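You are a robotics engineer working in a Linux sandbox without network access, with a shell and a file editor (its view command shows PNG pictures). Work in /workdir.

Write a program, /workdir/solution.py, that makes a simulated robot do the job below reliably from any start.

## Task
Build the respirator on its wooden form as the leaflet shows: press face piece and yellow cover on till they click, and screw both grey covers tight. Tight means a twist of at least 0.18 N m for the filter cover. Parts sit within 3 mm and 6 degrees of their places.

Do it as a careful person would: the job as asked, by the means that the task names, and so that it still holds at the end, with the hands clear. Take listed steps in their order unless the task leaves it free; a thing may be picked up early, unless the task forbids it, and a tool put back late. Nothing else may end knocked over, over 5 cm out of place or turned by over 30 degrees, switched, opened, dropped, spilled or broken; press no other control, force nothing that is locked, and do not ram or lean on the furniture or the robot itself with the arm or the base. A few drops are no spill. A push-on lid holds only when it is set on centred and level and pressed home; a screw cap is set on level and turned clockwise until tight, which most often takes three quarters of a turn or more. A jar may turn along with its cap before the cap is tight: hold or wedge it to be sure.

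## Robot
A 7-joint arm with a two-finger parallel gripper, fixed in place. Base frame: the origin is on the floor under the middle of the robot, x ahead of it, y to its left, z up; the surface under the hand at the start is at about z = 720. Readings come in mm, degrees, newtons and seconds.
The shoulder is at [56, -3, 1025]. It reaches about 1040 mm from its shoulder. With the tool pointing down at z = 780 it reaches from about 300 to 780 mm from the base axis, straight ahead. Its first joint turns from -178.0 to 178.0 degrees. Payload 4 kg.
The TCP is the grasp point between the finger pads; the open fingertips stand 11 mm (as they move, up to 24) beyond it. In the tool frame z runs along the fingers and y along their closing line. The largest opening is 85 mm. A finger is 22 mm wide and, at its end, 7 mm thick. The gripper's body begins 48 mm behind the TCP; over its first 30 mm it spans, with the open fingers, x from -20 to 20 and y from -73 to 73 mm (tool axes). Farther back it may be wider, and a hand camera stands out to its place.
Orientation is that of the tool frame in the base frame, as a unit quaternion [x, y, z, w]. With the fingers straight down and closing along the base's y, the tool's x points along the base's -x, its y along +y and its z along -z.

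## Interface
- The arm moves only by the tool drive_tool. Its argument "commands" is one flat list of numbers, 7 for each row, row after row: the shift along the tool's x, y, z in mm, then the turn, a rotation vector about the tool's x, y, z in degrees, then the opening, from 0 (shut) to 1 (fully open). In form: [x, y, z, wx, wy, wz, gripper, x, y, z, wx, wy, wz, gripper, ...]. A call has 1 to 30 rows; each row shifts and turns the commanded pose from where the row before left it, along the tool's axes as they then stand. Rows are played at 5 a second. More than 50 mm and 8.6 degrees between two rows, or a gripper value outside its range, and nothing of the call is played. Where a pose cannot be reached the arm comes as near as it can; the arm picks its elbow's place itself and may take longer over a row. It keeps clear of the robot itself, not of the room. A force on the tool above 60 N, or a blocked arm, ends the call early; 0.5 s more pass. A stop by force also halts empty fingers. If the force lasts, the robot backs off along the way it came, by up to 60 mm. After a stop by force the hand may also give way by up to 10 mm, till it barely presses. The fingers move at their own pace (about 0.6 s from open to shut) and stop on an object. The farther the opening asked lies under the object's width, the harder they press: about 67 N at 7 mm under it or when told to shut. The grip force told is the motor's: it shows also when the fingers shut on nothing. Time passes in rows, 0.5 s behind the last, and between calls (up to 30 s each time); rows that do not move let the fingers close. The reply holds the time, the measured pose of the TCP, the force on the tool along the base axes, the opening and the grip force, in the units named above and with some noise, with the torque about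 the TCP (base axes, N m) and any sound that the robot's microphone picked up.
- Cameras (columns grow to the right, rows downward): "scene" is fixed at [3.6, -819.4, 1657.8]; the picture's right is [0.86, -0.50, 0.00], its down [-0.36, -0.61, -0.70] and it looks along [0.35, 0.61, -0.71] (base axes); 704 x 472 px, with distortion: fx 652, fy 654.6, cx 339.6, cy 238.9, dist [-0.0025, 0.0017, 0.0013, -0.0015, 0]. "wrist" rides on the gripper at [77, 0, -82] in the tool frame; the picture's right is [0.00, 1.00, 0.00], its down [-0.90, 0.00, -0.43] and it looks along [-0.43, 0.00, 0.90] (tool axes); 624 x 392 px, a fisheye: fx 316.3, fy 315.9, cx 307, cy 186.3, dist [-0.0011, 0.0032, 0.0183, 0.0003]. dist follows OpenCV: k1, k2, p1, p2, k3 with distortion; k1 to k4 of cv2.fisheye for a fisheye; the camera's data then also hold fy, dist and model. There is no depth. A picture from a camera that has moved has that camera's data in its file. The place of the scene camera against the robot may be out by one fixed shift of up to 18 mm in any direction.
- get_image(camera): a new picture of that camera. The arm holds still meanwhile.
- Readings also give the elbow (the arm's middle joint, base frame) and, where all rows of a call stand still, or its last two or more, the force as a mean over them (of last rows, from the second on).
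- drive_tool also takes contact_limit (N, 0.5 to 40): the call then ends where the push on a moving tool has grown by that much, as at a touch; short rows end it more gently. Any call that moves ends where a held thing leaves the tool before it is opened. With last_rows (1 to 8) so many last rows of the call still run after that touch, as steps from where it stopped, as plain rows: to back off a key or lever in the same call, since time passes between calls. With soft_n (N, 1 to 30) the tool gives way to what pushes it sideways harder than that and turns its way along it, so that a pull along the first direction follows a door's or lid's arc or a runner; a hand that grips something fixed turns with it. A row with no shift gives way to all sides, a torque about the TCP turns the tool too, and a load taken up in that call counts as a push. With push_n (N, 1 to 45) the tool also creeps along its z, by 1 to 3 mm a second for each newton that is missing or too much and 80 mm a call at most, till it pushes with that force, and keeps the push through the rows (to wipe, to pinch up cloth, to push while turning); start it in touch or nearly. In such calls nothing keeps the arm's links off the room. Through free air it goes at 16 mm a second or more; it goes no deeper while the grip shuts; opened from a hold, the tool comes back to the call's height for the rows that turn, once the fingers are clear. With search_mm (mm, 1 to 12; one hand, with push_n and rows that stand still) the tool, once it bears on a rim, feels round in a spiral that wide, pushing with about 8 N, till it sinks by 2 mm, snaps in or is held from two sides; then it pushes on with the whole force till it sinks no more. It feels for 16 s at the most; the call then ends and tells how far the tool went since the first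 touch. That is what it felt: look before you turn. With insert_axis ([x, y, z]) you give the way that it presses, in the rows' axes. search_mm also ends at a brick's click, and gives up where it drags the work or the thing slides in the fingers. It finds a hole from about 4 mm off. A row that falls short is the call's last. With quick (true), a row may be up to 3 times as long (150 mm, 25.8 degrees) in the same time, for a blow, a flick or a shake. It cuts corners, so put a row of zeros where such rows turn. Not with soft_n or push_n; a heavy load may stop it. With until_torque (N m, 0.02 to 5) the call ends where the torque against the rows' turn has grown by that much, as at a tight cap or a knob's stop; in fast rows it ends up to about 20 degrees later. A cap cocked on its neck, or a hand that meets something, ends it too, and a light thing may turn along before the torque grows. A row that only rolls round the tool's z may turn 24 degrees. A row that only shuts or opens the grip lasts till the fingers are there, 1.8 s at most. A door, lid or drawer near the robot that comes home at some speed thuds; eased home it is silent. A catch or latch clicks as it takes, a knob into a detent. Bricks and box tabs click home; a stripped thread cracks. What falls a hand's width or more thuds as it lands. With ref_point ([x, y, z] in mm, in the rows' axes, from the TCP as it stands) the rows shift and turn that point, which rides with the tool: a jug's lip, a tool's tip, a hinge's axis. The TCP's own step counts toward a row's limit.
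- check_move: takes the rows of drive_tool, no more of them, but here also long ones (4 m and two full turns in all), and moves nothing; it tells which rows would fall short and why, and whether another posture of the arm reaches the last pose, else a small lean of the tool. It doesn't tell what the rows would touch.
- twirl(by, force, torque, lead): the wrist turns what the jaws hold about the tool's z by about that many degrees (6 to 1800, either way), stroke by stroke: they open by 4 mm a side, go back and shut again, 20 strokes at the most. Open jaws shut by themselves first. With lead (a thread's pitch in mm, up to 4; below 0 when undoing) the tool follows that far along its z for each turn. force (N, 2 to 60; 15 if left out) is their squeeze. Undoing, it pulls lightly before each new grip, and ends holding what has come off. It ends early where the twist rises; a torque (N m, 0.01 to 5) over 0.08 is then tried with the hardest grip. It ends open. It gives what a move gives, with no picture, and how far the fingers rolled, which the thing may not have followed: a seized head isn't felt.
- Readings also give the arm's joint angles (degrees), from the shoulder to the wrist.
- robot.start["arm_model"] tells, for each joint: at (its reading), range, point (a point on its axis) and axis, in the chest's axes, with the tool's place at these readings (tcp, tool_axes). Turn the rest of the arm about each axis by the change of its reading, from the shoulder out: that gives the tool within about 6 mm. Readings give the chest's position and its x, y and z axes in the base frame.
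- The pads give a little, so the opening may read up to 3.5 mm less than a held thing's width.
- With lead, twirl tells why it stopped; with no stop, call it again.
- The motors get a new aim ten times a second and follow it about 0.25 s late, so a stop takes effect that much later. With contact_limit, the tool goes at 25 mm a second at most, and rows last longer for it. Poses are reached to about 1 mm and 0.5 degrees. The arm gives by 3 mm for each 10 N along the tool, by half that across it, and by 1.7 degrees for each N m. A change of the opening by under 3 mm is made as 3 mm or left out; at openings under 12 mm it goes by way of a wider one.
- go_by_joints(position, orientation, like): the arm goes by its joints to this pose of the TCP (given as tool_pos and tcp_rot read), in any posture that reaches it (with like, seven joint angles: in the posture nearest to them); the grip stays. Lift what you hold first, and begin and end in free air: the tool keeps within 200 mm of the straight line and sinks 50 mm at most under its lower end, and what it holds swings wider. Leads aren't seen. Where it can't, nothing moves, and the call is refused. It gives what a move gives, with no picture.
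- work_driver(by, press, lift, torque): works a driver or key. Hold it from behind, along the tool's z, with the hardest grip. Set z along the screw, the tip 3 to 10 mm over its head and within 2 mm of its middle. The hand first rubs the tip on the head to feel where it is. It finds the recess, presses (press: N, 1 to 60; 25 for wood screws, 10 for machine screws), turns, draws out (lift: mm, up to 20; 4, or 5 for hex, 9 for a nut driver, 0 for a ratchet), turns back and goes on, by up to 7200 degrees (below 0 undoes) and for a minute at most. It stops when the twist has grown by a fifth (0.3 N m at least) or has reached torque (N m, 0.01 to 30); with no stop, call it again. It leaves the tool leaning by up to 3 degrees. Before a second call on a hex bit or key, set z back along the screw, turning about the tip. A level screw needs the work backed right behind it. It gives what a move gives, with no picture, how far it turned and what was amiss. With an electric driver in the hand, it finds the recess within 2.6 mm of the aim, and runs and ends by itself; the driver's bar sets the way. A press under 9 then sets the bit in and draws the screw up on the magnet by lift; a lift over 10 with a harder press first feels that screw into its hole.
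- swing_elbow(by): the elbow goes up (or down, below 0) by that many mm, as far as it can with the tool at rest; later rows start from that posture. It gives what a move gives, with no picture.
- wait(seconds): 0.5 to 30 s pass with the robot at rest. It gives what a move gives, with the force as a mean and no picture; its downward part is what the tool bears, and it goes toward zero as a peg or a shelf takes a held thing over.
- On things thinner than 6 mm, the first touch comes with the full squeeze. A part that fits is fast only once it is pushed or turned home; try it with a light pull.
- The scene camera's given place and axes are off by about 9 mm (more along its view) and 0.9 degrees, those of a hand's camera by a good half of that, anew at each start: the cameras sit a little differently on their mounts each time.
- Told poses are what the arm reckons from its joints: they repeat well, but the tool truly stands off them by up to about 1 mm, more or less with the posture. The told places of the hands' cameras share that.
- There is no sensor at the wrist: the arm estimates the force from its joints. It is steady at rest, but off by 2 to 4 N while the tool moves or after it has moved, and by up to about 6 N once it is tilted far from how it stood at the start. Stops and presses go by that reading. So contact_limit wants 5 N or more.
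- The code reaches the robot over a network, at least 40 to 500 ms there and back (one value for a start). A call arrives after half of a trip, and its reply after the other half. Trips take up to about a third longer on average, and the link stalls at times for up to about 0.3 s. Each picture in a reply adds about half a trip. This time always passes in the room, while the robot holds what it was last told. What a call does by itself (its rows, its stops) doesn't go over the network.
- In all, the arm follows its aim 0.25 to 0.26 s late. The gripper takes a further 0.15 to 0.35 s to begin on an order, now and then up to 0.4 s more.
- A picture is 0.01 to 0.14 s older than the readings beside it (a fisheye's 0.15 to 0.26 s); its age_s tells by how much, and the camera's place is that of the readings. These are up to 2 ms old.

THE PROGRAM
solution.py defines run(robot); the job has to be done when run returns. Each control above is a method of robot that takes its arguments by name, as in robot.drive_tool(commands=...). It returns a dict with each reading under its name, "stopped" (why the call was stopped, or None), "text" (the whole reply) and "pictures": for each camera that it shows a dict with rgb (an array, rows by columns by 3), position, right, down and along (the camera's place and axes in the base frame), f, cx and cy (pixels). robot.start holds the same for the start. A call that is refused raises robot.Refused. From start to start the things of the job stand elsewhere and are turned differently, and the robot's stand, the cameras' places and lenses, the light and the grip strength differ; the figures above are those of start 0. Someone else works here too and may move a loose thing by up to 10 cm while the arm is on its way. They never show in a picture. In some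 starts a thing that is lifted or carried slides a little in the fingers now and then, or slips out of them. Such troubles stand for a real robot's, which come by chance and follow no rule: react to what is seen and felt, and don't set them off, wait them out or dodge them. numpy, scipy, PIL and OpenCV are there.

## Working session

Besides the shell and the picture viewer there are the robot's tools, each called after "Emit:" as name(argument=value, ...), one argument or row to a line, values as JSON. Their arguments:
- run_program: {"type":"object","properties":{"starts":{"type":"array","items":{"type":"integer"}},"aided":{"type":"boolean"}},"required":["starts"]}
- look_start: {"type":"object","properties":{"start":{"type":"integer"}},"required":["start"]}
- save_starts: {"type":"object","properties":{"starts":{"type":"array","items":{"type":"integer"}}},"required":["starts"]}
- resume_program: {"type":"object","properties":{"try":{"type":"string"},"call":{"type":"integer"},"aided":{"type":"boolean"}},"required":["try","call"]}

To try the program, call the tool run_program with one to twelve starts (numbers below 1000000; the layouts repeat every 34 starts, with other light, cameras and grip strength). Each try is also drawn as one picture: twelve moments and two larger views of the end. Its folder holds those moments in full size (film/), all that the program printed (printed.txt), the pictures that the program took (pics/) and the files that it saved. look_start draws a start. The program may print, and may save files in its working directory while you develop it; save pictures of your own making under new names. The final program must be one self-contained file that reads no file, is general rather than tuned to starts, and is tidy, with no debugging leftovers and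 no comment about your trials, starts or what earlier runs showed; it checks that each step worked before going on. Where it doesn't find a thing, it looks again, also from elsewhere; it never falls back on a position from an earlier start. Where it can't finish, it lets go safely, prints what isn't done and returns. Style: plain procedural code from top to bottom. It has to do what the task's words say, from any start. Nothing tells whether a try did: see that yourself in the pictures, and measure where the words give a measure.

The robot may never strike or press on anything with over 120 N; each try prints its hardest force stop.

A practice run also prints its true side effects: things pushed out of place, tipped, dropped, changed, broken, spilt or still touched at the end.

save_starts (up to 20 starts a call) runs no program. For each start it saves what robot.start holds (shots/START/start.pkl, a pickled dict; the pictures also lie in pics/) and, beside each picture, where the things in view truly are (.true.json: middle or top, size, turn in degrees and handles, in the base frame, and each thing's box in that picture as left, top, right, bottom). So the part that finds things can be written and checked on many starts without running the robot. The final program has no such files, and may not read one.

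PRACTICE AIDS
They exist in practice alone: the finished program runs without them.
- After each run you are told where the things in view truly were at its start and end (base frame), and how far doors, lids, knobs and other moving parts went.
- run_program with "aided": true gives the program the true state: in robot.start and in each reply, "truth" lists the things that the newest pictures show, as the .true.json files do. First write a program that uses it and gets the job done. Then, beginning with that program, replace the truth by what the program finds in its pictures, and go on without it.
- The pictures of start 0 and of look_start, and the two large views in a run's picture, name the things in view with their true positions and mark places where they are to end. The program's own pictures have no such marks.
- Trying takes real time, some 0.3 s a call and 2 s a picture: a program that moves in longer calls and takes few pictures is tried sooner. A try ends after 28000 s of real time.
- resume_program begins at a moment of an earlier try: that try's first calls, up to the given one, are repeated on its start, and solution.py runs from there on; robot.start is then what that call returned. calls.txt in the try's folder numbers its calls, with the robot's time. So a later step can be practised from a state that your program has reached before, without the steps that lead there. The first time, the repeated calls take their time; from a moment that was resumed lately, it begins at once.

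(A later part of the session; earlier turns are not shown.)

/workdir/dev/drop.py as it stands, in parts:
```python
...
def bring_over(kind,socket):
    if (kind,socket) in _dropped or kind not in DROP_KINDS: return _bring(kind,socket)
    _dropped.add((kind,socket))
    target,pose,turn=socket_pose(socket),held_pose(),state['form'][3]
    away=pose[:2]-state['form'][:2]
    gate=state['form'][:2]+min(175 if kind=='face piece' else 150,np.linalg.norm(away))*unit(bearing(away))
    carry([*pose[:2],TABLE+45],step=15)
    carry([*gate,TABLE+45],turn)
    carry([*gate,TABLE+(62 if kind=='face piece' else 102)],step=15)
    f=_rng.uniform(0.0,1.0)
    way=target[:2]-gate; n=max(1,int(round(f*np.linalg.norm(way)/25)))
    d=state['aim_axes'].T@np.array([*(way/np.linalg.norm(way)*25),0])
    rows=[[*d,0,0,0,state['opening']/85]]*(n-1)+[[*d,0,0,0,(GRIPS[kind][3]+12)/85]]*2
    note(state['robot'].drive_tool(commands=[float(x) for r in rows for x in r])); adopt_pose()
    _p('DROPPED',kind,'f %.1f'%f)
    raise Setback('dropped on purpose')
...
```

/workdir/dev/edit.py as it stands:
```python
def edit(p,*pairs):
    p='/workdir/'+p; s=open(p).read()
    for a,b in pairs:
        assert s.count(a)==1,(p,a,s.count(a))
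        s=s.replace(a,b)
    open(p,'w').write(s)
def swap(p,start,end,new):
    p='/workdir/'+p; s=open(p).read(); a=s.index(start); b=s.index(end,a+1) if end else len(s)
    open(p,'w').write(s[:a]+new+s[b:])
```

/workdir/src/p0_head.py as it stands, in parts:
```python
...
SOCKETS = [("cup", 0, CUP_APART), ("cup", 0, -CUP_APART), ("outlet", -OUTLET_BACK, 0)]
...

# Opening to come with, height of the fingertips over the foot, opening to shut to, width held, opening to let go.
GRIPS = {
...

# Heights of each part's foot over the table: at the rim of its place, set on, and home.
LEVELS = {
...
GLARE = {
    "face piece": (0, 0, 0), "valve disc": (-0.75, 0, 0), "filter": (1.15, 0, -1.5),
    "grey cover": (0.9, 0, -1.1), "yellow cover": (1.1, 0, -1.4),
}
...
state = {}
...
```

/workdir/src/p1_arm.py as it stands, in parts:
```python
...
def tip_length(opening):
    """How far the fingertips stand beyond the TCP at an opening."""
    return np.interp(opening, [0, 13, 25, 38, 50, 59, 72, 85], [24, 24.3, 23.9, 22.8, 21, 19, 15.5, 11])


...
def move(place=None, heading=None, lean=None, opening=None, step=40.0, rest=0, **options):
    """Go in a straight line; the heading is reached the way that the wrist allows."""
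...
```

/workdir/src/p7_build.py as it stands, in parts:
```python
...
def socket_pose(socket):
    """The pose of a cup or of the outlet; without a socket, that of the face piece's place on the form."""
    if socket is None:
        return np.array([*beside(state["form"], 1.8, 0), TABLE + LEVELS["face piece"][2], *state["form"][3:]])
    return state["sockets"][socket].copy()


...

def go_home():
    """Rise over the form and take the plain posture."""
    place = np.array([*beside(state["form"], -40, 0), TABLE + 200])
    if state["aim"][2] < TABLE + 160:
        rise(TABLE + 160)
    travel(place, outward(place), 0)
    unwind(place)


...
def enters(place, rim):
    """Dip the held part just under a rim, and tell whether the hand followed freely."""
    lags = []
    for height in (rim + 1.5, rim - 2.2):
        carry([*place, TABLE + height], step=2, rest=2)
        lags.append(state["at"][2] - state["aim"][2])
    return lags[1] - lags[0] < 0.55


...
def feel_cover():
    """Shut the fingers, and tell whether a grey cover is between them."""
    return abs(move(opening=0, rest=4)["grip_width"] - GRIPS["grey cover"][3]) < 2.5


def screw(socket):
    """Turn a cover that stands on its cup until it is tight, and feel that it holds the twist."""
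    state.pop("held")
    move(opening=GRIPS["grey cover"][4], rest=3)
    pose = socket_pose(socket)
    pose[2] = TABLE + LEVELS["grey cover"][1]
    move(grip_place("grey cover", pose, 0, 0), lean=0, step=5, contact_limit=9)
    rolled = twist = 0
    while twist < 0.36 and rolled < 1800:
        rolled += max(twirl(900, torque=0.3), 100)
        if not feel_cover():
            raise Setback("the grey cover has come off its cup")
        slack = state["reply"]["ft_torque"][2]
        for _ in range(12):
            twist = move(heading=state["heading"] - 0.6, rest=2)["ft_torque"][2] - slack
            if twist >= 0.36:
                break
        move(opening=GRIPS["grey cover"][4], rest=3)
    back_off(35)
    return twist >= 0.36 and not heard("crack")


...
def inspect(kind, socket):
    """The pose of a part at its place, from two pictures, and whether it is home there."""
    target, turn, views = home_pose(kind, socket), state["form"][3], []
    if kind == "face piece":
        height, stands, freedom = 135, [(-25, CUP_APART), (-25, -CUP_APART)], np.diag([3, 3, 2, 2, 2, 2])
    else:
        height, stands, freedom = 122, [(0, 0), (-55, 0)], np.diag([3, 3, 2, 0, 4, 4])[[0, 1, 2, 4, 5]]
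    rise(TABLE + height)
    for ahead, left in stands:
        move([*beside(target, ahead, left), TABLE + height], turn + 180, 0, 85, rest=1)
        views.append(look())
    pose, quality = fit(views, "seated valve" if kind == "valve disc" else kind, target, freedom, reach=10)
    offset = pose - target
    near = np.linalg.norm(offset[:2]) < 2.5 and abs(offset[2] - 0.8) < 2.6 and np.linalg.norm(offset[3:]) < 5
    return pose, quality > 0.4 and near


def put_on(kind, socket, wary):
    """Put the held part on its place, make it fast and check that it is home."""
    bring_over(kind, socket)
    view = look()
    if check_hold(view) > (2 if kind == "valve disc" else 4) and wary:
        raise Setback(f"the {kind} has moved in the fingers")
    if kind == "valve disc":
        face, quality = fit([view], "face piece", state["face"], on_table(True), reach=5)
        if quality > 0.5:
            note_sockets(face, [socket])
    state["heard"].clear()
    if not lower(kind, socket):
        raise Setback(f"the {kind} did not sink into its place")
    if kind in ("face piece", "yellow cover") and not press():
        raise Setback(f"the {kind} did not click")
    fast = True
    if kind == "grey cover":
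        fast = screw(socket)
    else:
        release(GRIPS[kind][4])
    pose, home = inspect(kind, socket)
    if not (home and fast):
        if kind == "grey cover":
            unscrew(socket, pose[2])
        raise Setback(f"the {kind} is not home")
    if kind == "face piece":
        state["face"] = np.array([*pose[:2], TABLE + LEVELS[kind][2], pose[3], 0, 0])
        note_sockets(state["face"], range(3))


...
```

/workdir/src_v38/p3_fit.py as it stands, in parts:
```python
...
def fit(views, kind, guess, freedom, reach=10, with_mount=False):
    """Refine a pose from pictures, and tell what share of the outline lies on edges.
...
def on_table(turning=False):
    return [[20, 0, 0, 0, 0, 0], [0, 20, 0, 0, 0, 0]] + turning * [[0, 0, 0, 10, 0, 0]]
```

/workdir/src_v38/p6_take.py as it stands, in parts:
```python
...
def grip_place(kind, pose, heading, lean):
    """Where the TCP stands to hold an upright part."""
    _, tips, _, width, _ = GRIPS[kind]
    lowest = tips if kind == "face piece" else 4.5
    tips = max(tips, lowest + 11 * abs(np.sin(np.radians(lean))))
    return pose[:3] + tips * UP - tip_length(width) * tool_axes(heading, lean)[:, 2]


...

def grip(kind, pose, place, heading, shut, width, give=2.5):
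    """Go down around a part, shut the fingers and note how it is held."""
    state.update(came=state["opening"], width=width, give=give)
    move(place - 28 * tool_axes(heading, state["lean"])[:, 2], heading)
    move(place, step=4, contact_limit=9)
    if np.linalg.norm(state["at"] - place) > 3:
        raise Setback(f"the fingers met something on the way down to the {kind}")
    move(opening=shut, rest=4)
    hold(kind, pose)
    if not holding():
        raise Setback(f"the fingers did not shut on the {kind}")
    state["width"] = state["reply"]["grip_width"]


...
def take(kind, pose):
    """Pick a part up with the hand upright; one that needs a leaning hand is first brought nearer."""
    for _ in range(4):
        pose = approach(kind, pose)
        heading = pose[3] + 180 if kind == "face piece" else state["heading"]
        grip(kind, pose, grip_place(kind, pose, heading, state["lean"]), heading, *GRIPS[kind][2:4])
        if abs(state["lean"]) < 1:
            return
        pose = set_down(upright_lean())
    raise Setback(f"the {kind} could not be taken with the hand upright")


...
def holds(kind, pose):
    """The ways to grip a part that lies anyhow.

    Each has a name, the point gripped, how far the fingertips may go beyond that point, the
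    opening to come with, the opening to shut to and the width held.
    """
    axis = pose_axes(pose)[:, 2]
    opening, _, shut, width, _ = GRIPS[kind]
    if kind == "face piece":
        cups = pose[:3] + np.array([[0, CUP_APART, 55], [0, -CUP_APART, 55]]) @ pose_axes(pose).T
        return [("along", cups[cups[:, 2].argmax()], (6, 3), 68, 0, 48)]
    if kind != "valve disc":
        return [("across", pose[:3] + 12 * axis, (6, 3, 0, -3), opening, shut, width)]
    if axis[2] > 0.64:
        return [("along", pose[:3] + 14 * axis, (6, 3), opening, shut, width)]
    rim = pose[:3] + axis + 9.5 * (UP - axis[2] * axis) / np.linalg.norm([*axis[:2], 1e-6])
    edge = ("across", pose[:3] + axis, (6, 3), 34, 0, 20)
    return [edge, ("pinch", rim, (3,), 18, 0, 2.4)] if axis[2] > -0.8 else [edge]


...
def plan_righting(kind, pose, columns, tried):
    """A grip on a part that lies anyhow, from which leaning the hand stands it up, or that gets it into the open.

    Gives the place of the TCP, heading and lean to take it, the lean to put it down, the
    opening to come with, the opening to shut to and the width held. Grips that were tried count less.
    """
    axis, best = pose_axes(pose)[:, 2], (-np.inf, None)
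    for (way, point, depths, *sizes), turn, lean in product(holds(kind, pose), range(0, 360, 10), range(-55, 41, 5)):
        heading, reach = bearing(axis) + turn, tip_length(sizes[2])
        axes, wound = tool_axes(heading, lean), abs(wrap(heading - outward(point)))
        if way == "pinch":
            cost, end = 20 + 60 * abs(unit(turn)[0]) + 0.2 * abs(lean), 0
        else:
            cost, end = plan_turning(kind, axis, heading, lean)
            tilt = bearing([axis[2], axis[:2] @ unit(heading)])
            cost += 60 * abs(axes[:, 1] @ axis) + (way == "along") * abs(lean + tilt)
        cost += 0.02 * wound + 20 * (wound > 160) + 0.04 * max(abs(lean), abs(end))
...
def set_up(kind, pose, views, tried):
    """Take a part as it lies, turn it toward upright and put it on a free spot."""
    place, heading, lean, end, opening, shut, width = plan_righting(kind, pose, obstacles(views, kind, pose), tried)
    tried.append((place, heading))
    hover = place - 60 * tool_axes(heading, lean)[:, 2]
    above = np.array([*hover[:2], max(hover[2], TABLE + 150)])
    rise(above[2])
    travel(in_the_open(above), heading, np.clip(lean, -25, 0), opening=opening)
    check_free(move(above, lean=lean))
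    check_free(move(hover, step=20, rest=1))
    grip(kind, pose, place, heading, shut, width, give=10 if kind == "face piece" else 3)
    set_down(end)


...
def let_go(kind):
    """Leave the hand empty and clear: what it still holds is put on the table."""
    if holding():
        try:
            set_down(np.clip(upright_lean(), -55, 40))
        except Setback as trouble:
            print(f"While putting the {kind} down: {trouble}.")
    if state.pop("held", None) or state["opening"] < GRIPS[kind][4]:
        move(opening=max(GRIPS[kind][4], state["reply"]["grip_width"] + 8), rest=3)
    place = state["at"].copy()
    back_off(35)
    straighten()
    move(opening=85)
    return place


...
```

```bash
cd /workdir; python3 - <<'E'
import sys; sys.path.insert(0,'dev')
from edit import *
swap('src/p0_head.py',"# Opening to come with","# Heights of each",'''# Opening to come with, height of the fingertips over the foot, width held, opening to let go.
GRIPS = {
    "face piece": (58, 52.5, 43.3, 58), "valve disc": (30, 9.5, 7, 18), "filter": (66, 13.5, 47.3, 58),
    "grey cover": (76, 6, 59.3, 74), "yellow cover": (56, 7, 37.9, 52),
}

''')
edit('src/p0_head.py',('"filter": (1.15, 0, -1.5)','"filter": (1.3, 0, -1.5)'),('"grey cover": (0.9, 0, -1.1), "yellow cover": (1.1, 0, -1.4)','"grey cover": (0.8, 0, -1.1), "yellow cover": (1.2, 0, -1.4)'))
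edit('src/p6_take.py',("_, tips, _, width, _ = GRIPS[kind]","_, tips, width, _ = GRIPS[kind]"),
("heading, shut, width, give=2.5","heading, width, give=2.5"),("move(opening=shut, rest=4)","move(opening=0, rest=4)"),
("*GRIPS[kind][2:4])","GRIPS[kind][2])"),
("    opening to come with, the opening to shut to and the width held.\n","    opening to come with and the width held.\n"),
("opening, _, shut, width, _ = GRIPS[kind]","opening, _, width, _ = GRIPS[kind]"),
("(6, 3), 68, 0, 48)","(6, 3), 68, 48)"),("(6, 3, 0, -3), opening, shut, width)","(6, 3, 0, -3), opening, width)"),
("(6, 3), opening, shut, width)","(6, 3), opening, width)"),("(6, 3), 34, 0, 20)","(6, 3), 34, 20)"),("(3,), 18, 0, 2.4)","(3,), 18, 2.4)"),
("    opening to come with, the opening to shut to and the width held. Grips","    opening to come with and the width held. Grips"),
("tip_length(sizes[2])","tip_length(sizes[1])"),
("end, opening, shut, width = plan","end, opening, width = plan"),("heading, shut, width, give=10","heading, width, give=10"),
("state[\"opening\"] < GRIPS[kind][4]","state[\"opening\"] < GRIPS[kind][3]"),("max(GRIPS[kind][4],","max(GRIPS[kind][3],"))
s=open('src/p7_build.py').read()
s=s.replace('GRIPS["grey cover"][3]','GRIPS["grey cover"][2]').replace('GRIPS["grey cover"][4]','GRIPS["grey cover"][3]').replace('GRIPS[kind][4]','GRIPS[kind][3]')
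open('src/p7_build.py','w').write(s)
edit('dev/drop.py',("GRIPS[kind][3]+12","GRIPS[kind][2]+12"))
edit('src/p7_build.py',('''    return pose, quality > 0.4 and near
''','''    if kind == "valve disc":
        refine_socket(views, socket)
    return pose, quality > 0.4 and near
'''),('''def go_home():''','''def refine_socket(views, socket):
    """Take the mean of where a cup or the outlet is known to be and where some close pictures show it."""
    pose, quality = fit(views, SOCKETS[socket][0], socket_pose(socket), on_table(), reach=5)
    if quality > 0.4:
        state["sockets"][socket] = (socket_pose(socket) + pose) / 2


def go_home():'''),
("    return lags[1] - lags[0] < 0.55","    return lags[1] - lags[0] < 0.95"))
edit('dev/log.py',("lags[0] < 0.55","lags[0] < 0.95"))
E
python3 dev/lint.py; awk 'length>120 {print FILENAME": "FNR}' src/*.py; dev/build.sh dev/log.py; cat runs/039*/log.txt | grep -c "fit face"
```

```text
unused top []
50
```

Emit:
run_program(
  starts=[51,48,68,69,70,71,72,73],
  aided=true,
)

```text
start 51: the program ran to its end; ended at 589 s after 349 calls; force stops 0; side effects: none; picture: runs/045_start51/film.png
truly, at the start (base frame, mm): valve disc middle [427.0, 228.0, 729.0], turned 76.0 degrees; valve disc middle [401.0, 577.0, 729.0], turned -7.0 degrees; valve disc middle [416.0, 309.0, 729.0], turned 174.0 degrees; pleated filter middle [622.0, 177.0, 731.0], turned -133.0 degrees; pleated filter middle [579.0, 112.0, 731.0], turned 74.0 degrees; respirator face piece middle [286.0, 495.0, 751.0], turned 16.0 degrees; filter cover middle [527.0, 544.0, 732.0], turned 165.0 degrees; filter cover middle [730.0, 216.0, 732.0], turned -107.0 degrees; outlet cover middle [493.0, 128.0, 731.0], turned 152.0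 degrees
truly, at the end (base frame, mm): valve disc middle [537.0, 325.0, 788.0], turned -23.0 degrees; pleated filter middle [543.0, 393.0, 794.0], turned -106.0 degrees; pleated filter middle [605.0, 331.0, 794.0], turned 106.0 degrees; respirator face piece middle [572.0, 360.0, 764.0], turned -45.0 degrees; filter cover middle [543.0, 393.0, 796.0], turned 137.0 degrees; filter cover middle [605.0, 331.0, 796.0], turned -90.0 degrees; outlet cover middle [537.0, 325.0, 790.0], turned 171.0 degrees; respirator leaflet middle [797.0, 542.0, 853.0], turned -50.0 degrees; glove pack middle [806.0, 57.0, 739.0], turned 44.0 degrees
Beginning again with the face piece: the held thing left the tool.
The respirator is built.
mount [-8.1 -0.5 -2.6 -0.2  0.1 -0.2] form [572.4 361.   45.2]

start 48: the program ran to its end; ended at 850 s after 410 calls; force stops 0; side effects: none; picture: runs/045_start48/film.png
truly, at the start (base frame, mm): valve disc middle [392.0, 513.0, 729.0], turned -166.0 degrees; valve disc middle [638.0, 445.0, 729.0], turned 47.0 degrees; valve disc middle [397.0, 258.0, 729.0], turned -133.0 degrees; pleated filter middle [599.0, 147.0, 731.0], turned -3.0 degrees; pleated filter middle [406.0, 184.0, 731.0], turned 131.0 degrees; respirator face piece middle [282.0, 414.0, 751.0], turned 107.0 degrees; filter cover middle [689.0, 227.0, 732.0], turned 140.0 degrees; filter cover middle [673.0, 392.0, 732.0], turned 52.0 degrees; outlet cover middle [573.0, 33.0, 731.0], turned 106.0 degrees
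truly, at the end (base frame, mm): valve disc middle [466.0, 325.0, 788.0], turned -176.0 degrees; pleated filter middle [534.0, 331.0, 794.0], turned 27.0 degrees; pleated filter middle [473.0, 394.0, 794.0], turned 147.0 degrees; respirator face piece middle [501.0, 360.0, 764.0], turned -45.0 degrees; filter cover middle [534.0, 331.0, 796.0], turned 151.0 degrees; filter cover middle [473.0, 393.0, 796.0], turned 81.0 degrees; outlet cover middle [466.0, 326.0, 790.0], turned 164.0 degrees; respirator leaflet middle [636.0, 641.0, 853.0], turned -44.0 degrees; glove pack middle [735.0, 57.0, 739.0], turned 44.0 degrees
truly, parts that move: brown carton left wall turns from 90 (shut) to 0 (open) degrees: 2 at the start, 2 to 2 on the way, 2 at the end; brown carton left bottom flap turns from 90 (shut) to 0 (open) degrees: 0 at the start, 0 to 0 on the way, 0 at the end; brown carton front bottom flap turns from 90 (shut) to 0 (open) degrees: 0 at the start, 0 to 0 on the way, 0 at the end; brown carton left top flap turns from 90 (shut) to 0 (open) degrees: 0 at the start, 0 to 0 on the way, 0 at the end
Beginning again with the yellow cover: the held thing left the tool.
While setting the yellow cover up: the yellow cover slipped out of the fingers.
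The respirator is built.
mount [ 4.5  2.7 -3.2 -0.3  0.  -0. ] form [502.1 360.3  45. ]

start 68: the program ran to its end; ended at 499 s after 298 calls; force stops 0; side effects: none; picture: runs/045_start68/film.png
truly, at the start (base frame, mm): valve disc middle [599.0, 97.0, 729.0], turned 122.0 degrees; valve disc middle [400.0, -53.0, 729.0], turned -160.0 degrees; valve disc middle [445.0, 33.0, 729.0], turned 155.0 degrees; pleated filter middle [331.0, -163.0, 731.0], turned 156.0 degrees; pleated filter middle [447.0, -358.0, 731.0], turned -121.0 degrees; respirator face piece middle [409.0, 180.0, 751.0], turned -54.0 degrees; filter cover middle [595.0, -256.0, 732.0], turned 29.0 degrees; filter cover middle [342.0, -276.0, 732.0], turned -161.0 degrees; outlet cover middle [582.0, -371.0, 731.0], turned -10.0 degrees
truly, at the end (base frame, mm): valve disc middle [461.0, -99.0, 788.0], turned 112.0 degrees; pleated filter middle [513.0, -57.0, 794.0], turned -174.0 degrees; pleated filter middle [511.0, -144.0, 794.0], turned -79.0 degrees; respirator face piece middle [509.0, -100.0, 764.0], turned -91.0 degrees; filter cover middle [513.0, -56.0, 796.0], turned 44.0 degrees; filter cover middle [511.0, -144.0, 796.0], turned -127.0 degrees; outlet cover middle [460.0, -99.0, 790.0], turned 26.0 degrees; respirator leaflet middle [787.0, -115.0, 853.0], turned -100.0 degrees; glove pack middle [460.0, -480.0, 739.0], turned -1.0 degrees
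truly, parts that move: brown carton left wall turns from 90 (shut) to 0 (open) degrees: 2 at the start, 2 to 2 on the way, 2 at the end; brown carton left top flap turns from 90 (shut) to 0 (open) degrees: 0 at the start, 0 to 0 on the way, 0 at the end; brown carton left bottom flap turns from 90 (shut) to 0 (open) degrees: 0 at the start, 0 to 0 on the way, 0 at the end; brown carton front top flap turns from 90 (shut) to 0 (open) degrees: 0 at the start, 0 to 0 on the way, 0 at the end
The respirator is built.
mount [ 0.9  1.5 -1.7 -0.3 -0.  -0. ] form [509.8 -99.6  -0.1]

start 69: the program ran to its end; ended at 729 s after 411 calls; force stops 0; side effects: none; picture: runs/045_start69/film.png
truly, at the start (base frame, mm): valve disc middle [445.0, 585.0, 729.0], turned -40.0 degrees; valve disc middle [520.0, 489.0, 729.0], turned 114.0 degrees; valve disc middle [425.0, 226.0, 729.0], turned -135.0 degrees; pleated filter middle [563.0, 109.0, 731.0], turned -21.0 degrees; pleated filter middle [676.0, 133.0, 731.0], turned -78.0 degrees; respirator face piece middle [356.0, 439.0, 751.0], turned 121.0 degrees; filter cover middle [629.0, 17.0, 732.0], turned 0.0 degrees; filter cover middle [597.0, 196.0, 732.0], turned -64.0 degrees; outlet cover middle [728.0, 256.0, 731.0], turned -52.0 degrees
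truly, at the end (base frame, mm): valve disc middle [537.0, 326.0, 788.0], turned -52.0 degrees; pleated filter middle [605.0, 332.0, 794.0], turned 11.0 degrees; pleated filter middle [544.0, 393.0, 794.0], turned -52.0 degrees; respirator face piece middle [572.0, 360.0, 764.0], turned -45.0 degrees; filter cover middle [605.0, 331.0, 796.0], turned 52.0 degrees; filter cover middle [543.0, 393.0, 796.0], turned -89.0 degrees; outlet cover middle [537.0, 326.0, 790.0], turned -29.0 degrees; respirator leaflet middle [710.0, 612.0, 853.0], turned -46.0 degrees; glove pack middle [806.0, 57.0, 739.0], turned 44.0 degrees
truly, parts that move: brown carton left top flap turns from 90 (shut) to 0 (open) degrees: 0 at the start, 0 to 0 on the way, 0 at the end; brown carton left bottom flap turns from 90 (shut) to 0 (open) degrees: 0 at the start, 0 to 0 on the way, 0 at the end; brown carton front bottom flap turns from 90 (shut) to 0 (open) degrees: 0 at the start, 0 to 0 on the way, 0 at the end; brown carton left wall turns from 90 (shut) to 0 (open) degrees: 2 at the start, 2 to 2 on the way, 2 at the end
Beginning again with the face piece: the held thing left the tool.
Beginning again with the valve disc: the valve disc slipped out of the fingers.
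Beginning again with the grey cover: the held thing left the tool.
The respirator is built.
mount [ -3.   -2.4 -12.7   0.1  -0.2   0.4] form [573.  361.1  45. ]

start 70: the program ran to its end; ended at 736 s after 335 calls; force stops 0; side effects: none; picture: runs/045_start70/film.png
truly, at the start (base frame, mm): valve disc middle [498.0, 537.0, 729.0], turned -130.0 degrees; valve disc middle [487.0, 715.0, 729.0], turned -132.0 degrees; valve disc middle [432.0, 496.0, 729.0], turned -38.0 degrees; pleated filter middle [387.0, 358.0, 731.0], turned -168.0 degrees; pleated filter middle [714.0, 177.0, 731.0], turned -20.0 degrees; respirator face piece middle [248.0, 534.0, 751.0], turned 51.0 degrees; filter cover middle [574.0, 245.0, 732.0], turned -96.0 degrees; filter cover middle [839.0, 311.0, 732.0], turned 108.0 degrees; outlet cover middle [649.0, 287.0, 731.0], turned -22.0 degrees
truly, at the end (base frame, mm): valve disc middle [502.0, 361.0, 788.0], turned -104.0 degrees; pleated filter middle [509.0, 429.0, 794.0], turned -171.0 degrees; pleated filter middle [570.0, 366.0, 794.0], turned 9.0 degrees; respirator face piece middle [536.0, 395.0, 764.0], turned -45.0 degrees; filter cover middle [508.0, 429.0, 796.0], turned -136.0 degrees; filter cover middle [570.0, 366.0, 796.0], turned 81.0 degrees; outlet cover middle [502.0, 361.0, 790.0], turned 37.0 degrees; respirator leaflet middle [682.0, 560.0, 853.0], turned -44.0 degrees; glove pack middle [771.0, 92.0, 739.0], turned 44.0 degrees
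truly, parts that move: brown carton left bottom flap turns from 90 (shut) to 0 (open) degrees: 0 at the start, 0 to 0 on the way, 0 at the end; brown carton left wall turns from 90 (shut) to 0 (open) degrees: 2 at the start, 2 to 2 on the way, 2 at the end; brown carton left top flap turns from 90 (shut) to 0 (open) degrees: 0 at the start, 0 to 0 on the way, 0 at the end; brown carton front bottom flap turns from 90 (shut) to 0 (open) degrees: 0 at the start, 0 to 0 on the way, 0 at the end; brown carton front top flap turns from 90 (shut) to 0 (open) degrees: 0 at the start, 0 to 0 on the way, 0 at the end
The respirator is built.
mount [ 2.   1.4  0.4 -0.2  0.1  0.3] form [537.6 396.   44.9]

start 71: the program ran to its end; ended at 583 s after 327 calls; force stops 0; side effects: none; picture: runs/045_start71/film.png
truly, at the start (base frame, mm): valve disc middle [433.0, 464.0, 729.0], turned 19.0 degrees; valve disc middle [276.0, 515.0, 729.0], turned 59.0 degrees; valve disc middle [364.0, 164.0, 729.0], turned -125.0 degrees; pleated filter middle [624.0, 218.0, 731.0], turned -52.0 degrees; pleated filter middle [441.0, 129.0, 731.0], turned 21.0 degrees; respirator face piece middle [265.0, 358.0, 751.0], turned 40.0 degrees; filter cover middle [737.0, 148.0, 732.0], turned -4.0 degrees; filter cover middle [558.0, 128.0, 732.0], turned 48.0 degrees; outlet cover middle [581.0, 406.0, 731.0], turned 47.0 degrees
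truly, at the end (base frame, mm): valve disc middle [466.0, 255.0, 788.0], turned 38.0 degrees; pleated filter middle [472.0, 323.0, 794.0], turned -28.0 degrees; pleated filter middle [535.0, 261.0, 794.0], turned 47.0 degrees; respirator face piece middle [501.0, 289.0, 764.0], turned -45.0 degrees; filter cover middle [534.0, 260.0, 796.0], turned 22.0 degrees; filter cover middle [472.0, 323.0, 796.0], turned 91.0 degrees; outlet cover middle [467.0, 255.0, 790.0], turned 85.0 degrees; respirator leaflet middle [761.0, 421.0, 853.0], turned -45.0 degrees; glove pack middle [735.0, -14.0, 739.0], turned 44.0 degrees
truly, parts that move: brown carton left wall turns from 90 (shut) to 0 (open) degrees: 2 at the start, 2 to 2 on the way, 2 at the end; brown carton left bottom flap turns from 90 (shut) to 0 (open) degrees: 0 at the start, 0 to 0 on the way, 0 at the end
Beginning again with the valve disc: the held thing left the tool.
The respirator is built.
mount [ 4.  -0.6 10.5 -0.3 -0.2  0.4] form [501.8 289.7  45. ]

start 72: the program ran to its end; ended at 557 s after 301 calls; force stops 0; side effects: none; picture: runs/045_start72/film.png
truly, at the start (base frame, mm): valve disc middle [315.0, 575.0, 729.0], turned 166.0 degrees; valve disc middle [349.0, 212.0, 729.0], turned 89.0 degrees; valve disc middle [425.0, 539.0, 729.0], turned 45.0 degrees; pleated filter middle [448.0, 235.0, 731.0], turned 68.0 degrees; pleated filter middle [603.0, 304.0, 731.0], turned -52.0 degrees; respirator face piece middle [288.0, 393.0, 751.0], turned -30.0 degrees; filter cover middle [612.0, 425.0, 732.0], turned -114.0 degrees; filter cover middle [699.0, 265.0, 732.0], turned -158.0 degrees; outlet cover middle [546.0, 207.0, 731.0], turned 134.0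 degrees
truly, at the end (base frame, mm): valve disc middle [431.0, 361.0, 788.0], turned 145.0 degrees; pleated filter middle [438.0, 429.0, 794.0], turned 81.0 degrees; pleated filter middle [499.0, 367.0, 794.0], turned -37.0 degrees; respirator face piece middle [466.0, 395.0, 764.0], turned -45.0 degrees; filter cover middle [437.0, 429.0, 796.0], turned -117.0 degrees; filter cover middle [499.0, 366.0, 796.0], turned -146.0 degrees; outlet cover middle [431.0, 361.0, 790.0], turned 156.0 degrees; respirator leaflet middle [651.0, 624.0, 853.0], turned -46.0 degrees; glove pack middle [700.0, 92.0, 739.0], turned 44.0 degrees
truly, parts that move: brown carton left top flap turns from 90 (shut) to 0 (open) degrees: 0 at the start, 0 to 0 on the way, 0 at the end; brown carton left wall turns from 90 (shut) to 0 (open) degrees: 2 at the start, 2 to 2 on the way, 2 at the end; brown carton front top flap turns from 90 (shut) to 0 (open) degrees: 0 at the start, 0 to 0 on the way, 0 at the end; brown carton left bottom flap turns from 90 (shut) to 0 (open) degrees: 0 at the start, 0 to 0 on the way, 0 at the end
The respirator is built.
mount [ 4.4 -1.9 -4.2  0.  -0.2 -0.2] form [467.1 396.6  44.9]

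start 73: the program ran to its end; ended at 695 s after 431 calls; force stops 0; side effects: none; picture: runs/045_start73/film.png
truly, at the start (base frame, mm): valve disc middle [361.0, 566.0, 729.0], turned -174.0 degrees; valve disc middle [679.0, 391.0, 729.0], turned -93.0 degrees; valve disc middle [452.0, 270.0, 729.0], turned -41.0 degrees; pleated filter middle [728.0, 236.0, 731.0], turned -18.0 degrees; pleated filter middle [652.0, 319.0, 731.0], turned -175.0 degrees; respirator face piece middle [251.0, 500.0, 751.0], turned -34.0 degrees; filter cover middle [365.0, 299.0, 732.0], turned 65.0 degrees; filter cover middle [552.0, 264.0, 732.0], turned -20.0 degrees; outlet cover middle [584.0, 530.0, 731.0], turned -75.0 degrees
truly, at the end (base frame, mm): valve disc middle [467.0, 396.0, 788.0], turned 169.0 degrees; pleated filter middle [534.0, 402.0, 794.0], turned 11.0 degrees; pleated filter middle [473.0, 464.0, 794.0], turned -35.0 degrees; respirator face piece middle [501.0, 431.0, 764.0], turned -45.0 degrees; filter cover middle [534.0, 402.0, 796.0], turned 61.0 degrees; filter cover middle [472.0, 464.0, 796.0], turned -13.0 degrees; outlet cover middle [466.0, 396.0, 790.0], turned -74.0 degrees; respirator leaflet middle [758.0, 619.0, 853.0], turned -46.0 degrees; glove pack middle [735.0, 127.0, 739.0], turned 44.0 degrees
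truly, parts that move: brown carton left wall turns from 90 (shut) to 0 (open) degrees: 2 at the start, 2 to 2 on the way, 2 at the end; brown carton left bottom flap turns from 90 (shut) to 0 (open) degrees: 0 at the start, 0 to 0 on the way, 0 at the end; brown carton left top flap turns from 90 (shut) to 0 (open) degrees: 0 at the start, 0 to 0 on the way, 0 at the end; brown carton front top flap turns from 90 (shut) to 0 (open) degrees: 0 at the start, 0 to 0 on the way, 0 at the end; brown carton front bottom flap turns from 90 (shut) to 0 (open) degrees: 0 at the start, 0 to 0 on the way, 0 at the end
Beginning again with the filter: the held thing left the tool.
The respirator is built.
mount [-0.4 -3.3 -4.2 -0.   0.4 -0.1] form [501.3 432.   45.1]
```

```bash
cd /workdir; grep -l "| pop" runs/045*/log.txt; for d in runs/045*; do echo -n "$d: "; grep -h "probe\|touch\|lower " $d/log.txt | awk '/probe/{printf "%s ",$(($3=="filter")?5:6)} /touch/{if($NF>-20) printf "t%s ",$NF} /lower/{printf "%s%s | ",substr($3,2,1),($NF=="True")?"":"FALSE"}'; echo; done; grep -h "fit cup\|fit outlet" runs/045*/log.txt | awk '{print $3,$NF}' | sort | uniq -c | tr '\n' ' '
```

```text
runs/045_start48: 0.00 t10.0 -0.30 t-0.9 f | -0.50 v | 0.00 t1.7 -0.20 t-0.2 v | 0.50 t-0.3 v | 0.10 t0.1 f | 1.10 -0.30 t0.1 f | -0.10 t-0.2 g | 0.30 g | 0.20 y | 
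runs/045_start51: 0.20 t-1.0 f | 0.20 v | -0.20 t-0.6 v | 0.70 t-0.3 v | -0.30 f | 0.20 f | 0.70 t-0.0 g | 0.60 t-0.1 g | 1.30 0.10 t0.2 y | 
runs/045_start68: -0.40 t-0.6 f | 0.30 t-0.3 v | -0.20 v | 0.10 v | 0.10 t0.4 f | 0.40 t0.5 f | -0.00 t-0.1 g | 0.60 t0.2 g | 0.30 t-0.4 y | 
runs/045_start69: -0.10 t-0.8 f | 0.30 v | 0.30 t-0.3 v | -0.90 v | -0.00 f | -0.30 t-0.1 f | 0.20 t-0.3 g | -1.10 t-0.3 g | 0.50 t0.0 y | 
runs/045_start70: -0.50 t-0.5 f | 0.60 t-0.3 v | 0.20 t-0.3 v | -0.10 v | -0.20 f | 0.40 f | -0.50 g | -0.00 g | 1.90 1.30 -0.80 t0.0 y | 
runs/045_start71: -0.60 f | 0.30 t-0.3 v | 0.40 v | 0.50 t-0.6 v | 0.20 t-0.0 f | 0.30 t-0.2 f | 0.00 t-0.1 g | -0.50 t-0.4 g | 0.70 t-0.0 y | 
runs/045_start72: -0.00 t-0.9 f | -0.60 t-0.5 v | -0.60 t-0.1 v | -0.10 v | -0.20 f | -0.20 t-0.0 f | 0.50 t-0.1 g | 0.60 t-0.4 g | -0.40 t0.0 y | 
runs/045_start73: -0.40 f | -0.10 v | 0.30 t1.9 -0.50 t-0.0 v | 3.40 -0.50 v | 0.30 f | -0.20 t-0.1 f | -0.20 g | 1.90 0.60 g | 1.40 0.70 t-0.2 y | 
      1 cup 0.58       1 cup 0.59       1 cup 0.60       1 cup 0.63       2 cup 0.64       1 cup 0.65       3 cup 0.66       1 cup 0.67       2 cup 0.68       1 cup 0.69       1 cup 0.72       1 cup 0.74       1 outlet 0.51       1 outlet 0.55       2 outlet 0.56       1 outlet 0.57       1 outlet 0.58       1 outlet 0.60       1 outlet 0.63 
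```

```bash
cd /workdir; grep -B3 -A8 "touch face piece 10" runs/045_start48/log.txt | cut -c1-170; grep -B4 -A5 "touch valve disc 1.7" runs/045_start48/log.txt | cut -c1-170;  grep -B6 -A6 "valve disc .* 3.40" runs/045_start73/log.txt | cut -c1-170; grep -v "   fit\|plan_grip\|   found\|held truth\|probe" runs/045_start48/log.txt | awk '/build \[grey cover,1/{f=1} f' | cut -c1-200
```

```text
  99.6 check_hold [{}] -> 2.14
 105.3    probe face piece -0.00 0.00 [0.4 0.2] [0.0, 1.3, -1.2]
 108.8    reply [503.8 362.7 820.4] F [1.2, -0.7, 0.2] Tz -0.15 w 43.7 | in row 12: the force on the tool changed by as much as was asked | None []
 108.8    touch face piece 10.0
 114.0    probe face piece -0.30 -0.30 [0.4 0.7] [0.5, 1.4, -1.9]
 118.3    reply [503.7 362.5 809.5] F [0.6, -0.9, 1.4] Tz -0.04 w 43.7 | in row 17: the force on the tool changed by as much as was asked | None []
 118.3    touch face piece -0.9
 118.3 lower [face piece,None] -> True
 121.5    reply [504.1 362.6 809.1] F [-5.4, -5.5, 21.3] Tz 0.01 w 43.7 |  | None []
 124.6    reply [503.9 362.  808.1] F [-9.5, -10.4, 31.0] Tz -0.02 w 43.7 |  | snap []
 128.1 press [] -> True
 136.7    fit face piece view [16, 17] d [ 0.4 -0.2  0.3 -0.2 -0.3 -0. ] q 0.81
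 242.2 check_hold [{}] -> 0.15
 242.2    fit face piece view [29] d [-0.8  1.   0.   0.3  0.   0. ] q 0.70
 248.8    probe valve disc 0.02 0.00 [0.3 0. ] [-0.1, 0.7, 1.3]
 250.7    reply [533.9 331.1 814.6] F [0.0, 0.8, 1.1] Tz -0.1 w 6.3 | in row 4: the force on the tool changed by as much as was asked | None []
 250.7    touch valve disc 1.7
 255.3    probe valve disc 0.20 -0.20 [0.  0.6] [-0.2, 1.3, 0.9]
 257.6    reply [533.5 331.  812.7] F [0.2, 0.3, 1.7] Tz 0.0 w 6.3 | in row 4: the force on the tool changed by as much as was asked | None []
 257.6    touch valve disc -0.2
 257.6 lower [valve disc,1] -> True
 266.3    fit seated valve view [30, 31] d [ 0.  -0.9  0.5  0.  -1.2  0.8] q 0.83
 198.0 grip [valve disc,[360. 566. 720. 0. 0. 0.],[360. 566. 753.7],242.05,7] -> None
 198.0    width valve disc 6.4 44.6
 204.1    held truth [466.0, 396.0, 831.0] 1 [822.0, 840.0] believed [465.5 396.  821.6 -16.7   0.   -0.1]
 204.1    fit squeezed valve view [32] d [-0.4  0.2  0.   0.   0.   0. ] q 0.67
 204.1 check_hold [{}] -> 0.70
 204.1    fit face piece view [32] d [ 0.8  0.4  0.  -0.1  0.   0. ] q 0.73
 208.9    probe valve disc 0.10 3.40 [0.1 0.7] [-3.0, -2.9, 6.5]
 212.4    probe valve disc 0.40 -0.50 [-0.1 -0.4] [-0.4, -0.6, -0.8]
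 213.8 lower [valve disc,2] -> True
 220.3    fit seated valve view [33, 34] d [-0.4  0.3  2.   0.  -0.7  1.3] q 0.80
 220.3    fit outlet view [33, 34] d [-0.7 -0.1  0.   0.   0.   0. ] q 0.60
 220.3 inspect [valve disc,2] -> [[466.1 396.5 781.3 45.1 -0.7 1.3],True]
 220.3    placed truth [467.0, 395.0, 788.0] 0 [779.0, 797.0]
 656.4 build [grey cover,1] -> None
 669.0 approach [yellow cover,[572.1 33.5 720. 0. 0. 0. ]] -> [573.2 32.7 720. 0. 0. 0. ]
 675.7 grip [yellow cover,[573.2 32.7 720. 0. 0. 0. ],[573.2 32.7 749.8],183.69,37.90] -> None
 675.7    width yellow cover 38.0 33.4
 680.0    reply [533.8 213.5 794.6] F [2.5, 0.2, 0.8] Tz -0.19 w 26.0 | in row 8: the held thing left the tool | None []
 701.0 suspects [[{},{},{}],yellow cover,[533.7 213.5 794.6],260] -> [[511.2 196. 712. 0. 0. 0. ]]
 715.7 how_it_lies [[{},{},{}],yellow cover,[511.2 196. 712. 0. 0. 0. ]] -> [[519.2 203.6 740.7 0. 62.2 -65.5],1.49]
 715.7 EXAMINE yellow cover 65 guess [511.2 196.  712. ] got (array([511.2, 196. , 740.7]), 'tilt 90') truth ([512.0, 196.0, 739.0], 90)
 715.7 plan_righting [yellow cover,[519.2 203.6 740.7 0. 62.2 -65.5],arr,[]] -> [[501.1 186.4 751.5],-136.48,-50,40.00,56,37.90]
 729.9    reply [485.2 171.9 768.4] F [-1.6, 0.5, 1.7] Tz -0.38 w 56.5 |  | None []
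 734.6 grip [yellow cover,[519.2 203.6 740.7 0. 62.2 -65.5],[501.1 186.4 751.5],-136.48,37.90] -> None
 734.6    width yellow cover 38.0 33.6
 734.6 free_spot [40.00] -> [[552.1 80.3],209.28]
 747.6    reply [561.1  85.6 772. ] F [0.6, -0.6, 2.0] Tz -0.31 w 27.3 | in row 5: the held thing left the tool | None []
 747.6 set_down [40.00] RAISES Setback('the yellow cover slipped out of the fingers')
 770.2 suspects [[{},{},{}],yellow cover,[561.1 85.5 772.3],260] -> [[568.6 88. 712. 0. 0. 0. ]]
 785.4 how_it_lies [[{},{},{}],yellow cover,[568.6 88. 712. 0. 0. 0. ]] -> [[568.6 89. 720.7 0. 0. 0. ],1.22]
 785.4 EXAMINE yellow cover 72 guess [568.6  88.  712. ] got (array([568.6,  89. , 731.7]), 'tilt 0') truth ([568.0, 89.0, 731.0], 0)
 785.4 recover [yellow cover] -> [568.6 89. 720. 0. 0. 0. ]
 803.6 approach [yellow cover,[568.6 89. 720. 0. 0. 0. ]] -> [568. 88.4 720. 0. 0. 0. ]
 810.0 grip [yellow cover,[568. 88.4 720. 0. 0. 0. ],[568. 88.4 749.8],189.90,37.90] -> None
 810.0    width yellow cover 38.0 33.7
 818.1 check_hold [{}] -> 0.49
 826.6 lower [yellow cover,2] -> True
 829.8    reply [466.5 325.4 810.3] F [-2.8, -4.1, 21.6] Tz 0.06 w 38.0 |  | None []
 832.9    reply [467.  325.9 804.9] F [-5.5, -5.2, 32.5] Tz 0.1 w 38.0 |  | snap []
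 836.5 press [] -> True
 845.3 inspect [yellow cover,2] -> [[466.6 325.3 779.6 44.8 1.2 -0.1],True]
 845.3    placed truth [466.0, 326.0, 790.0] 0 [779.0, 801.0]
 845.3 build [yellow cover,2] -> None
```

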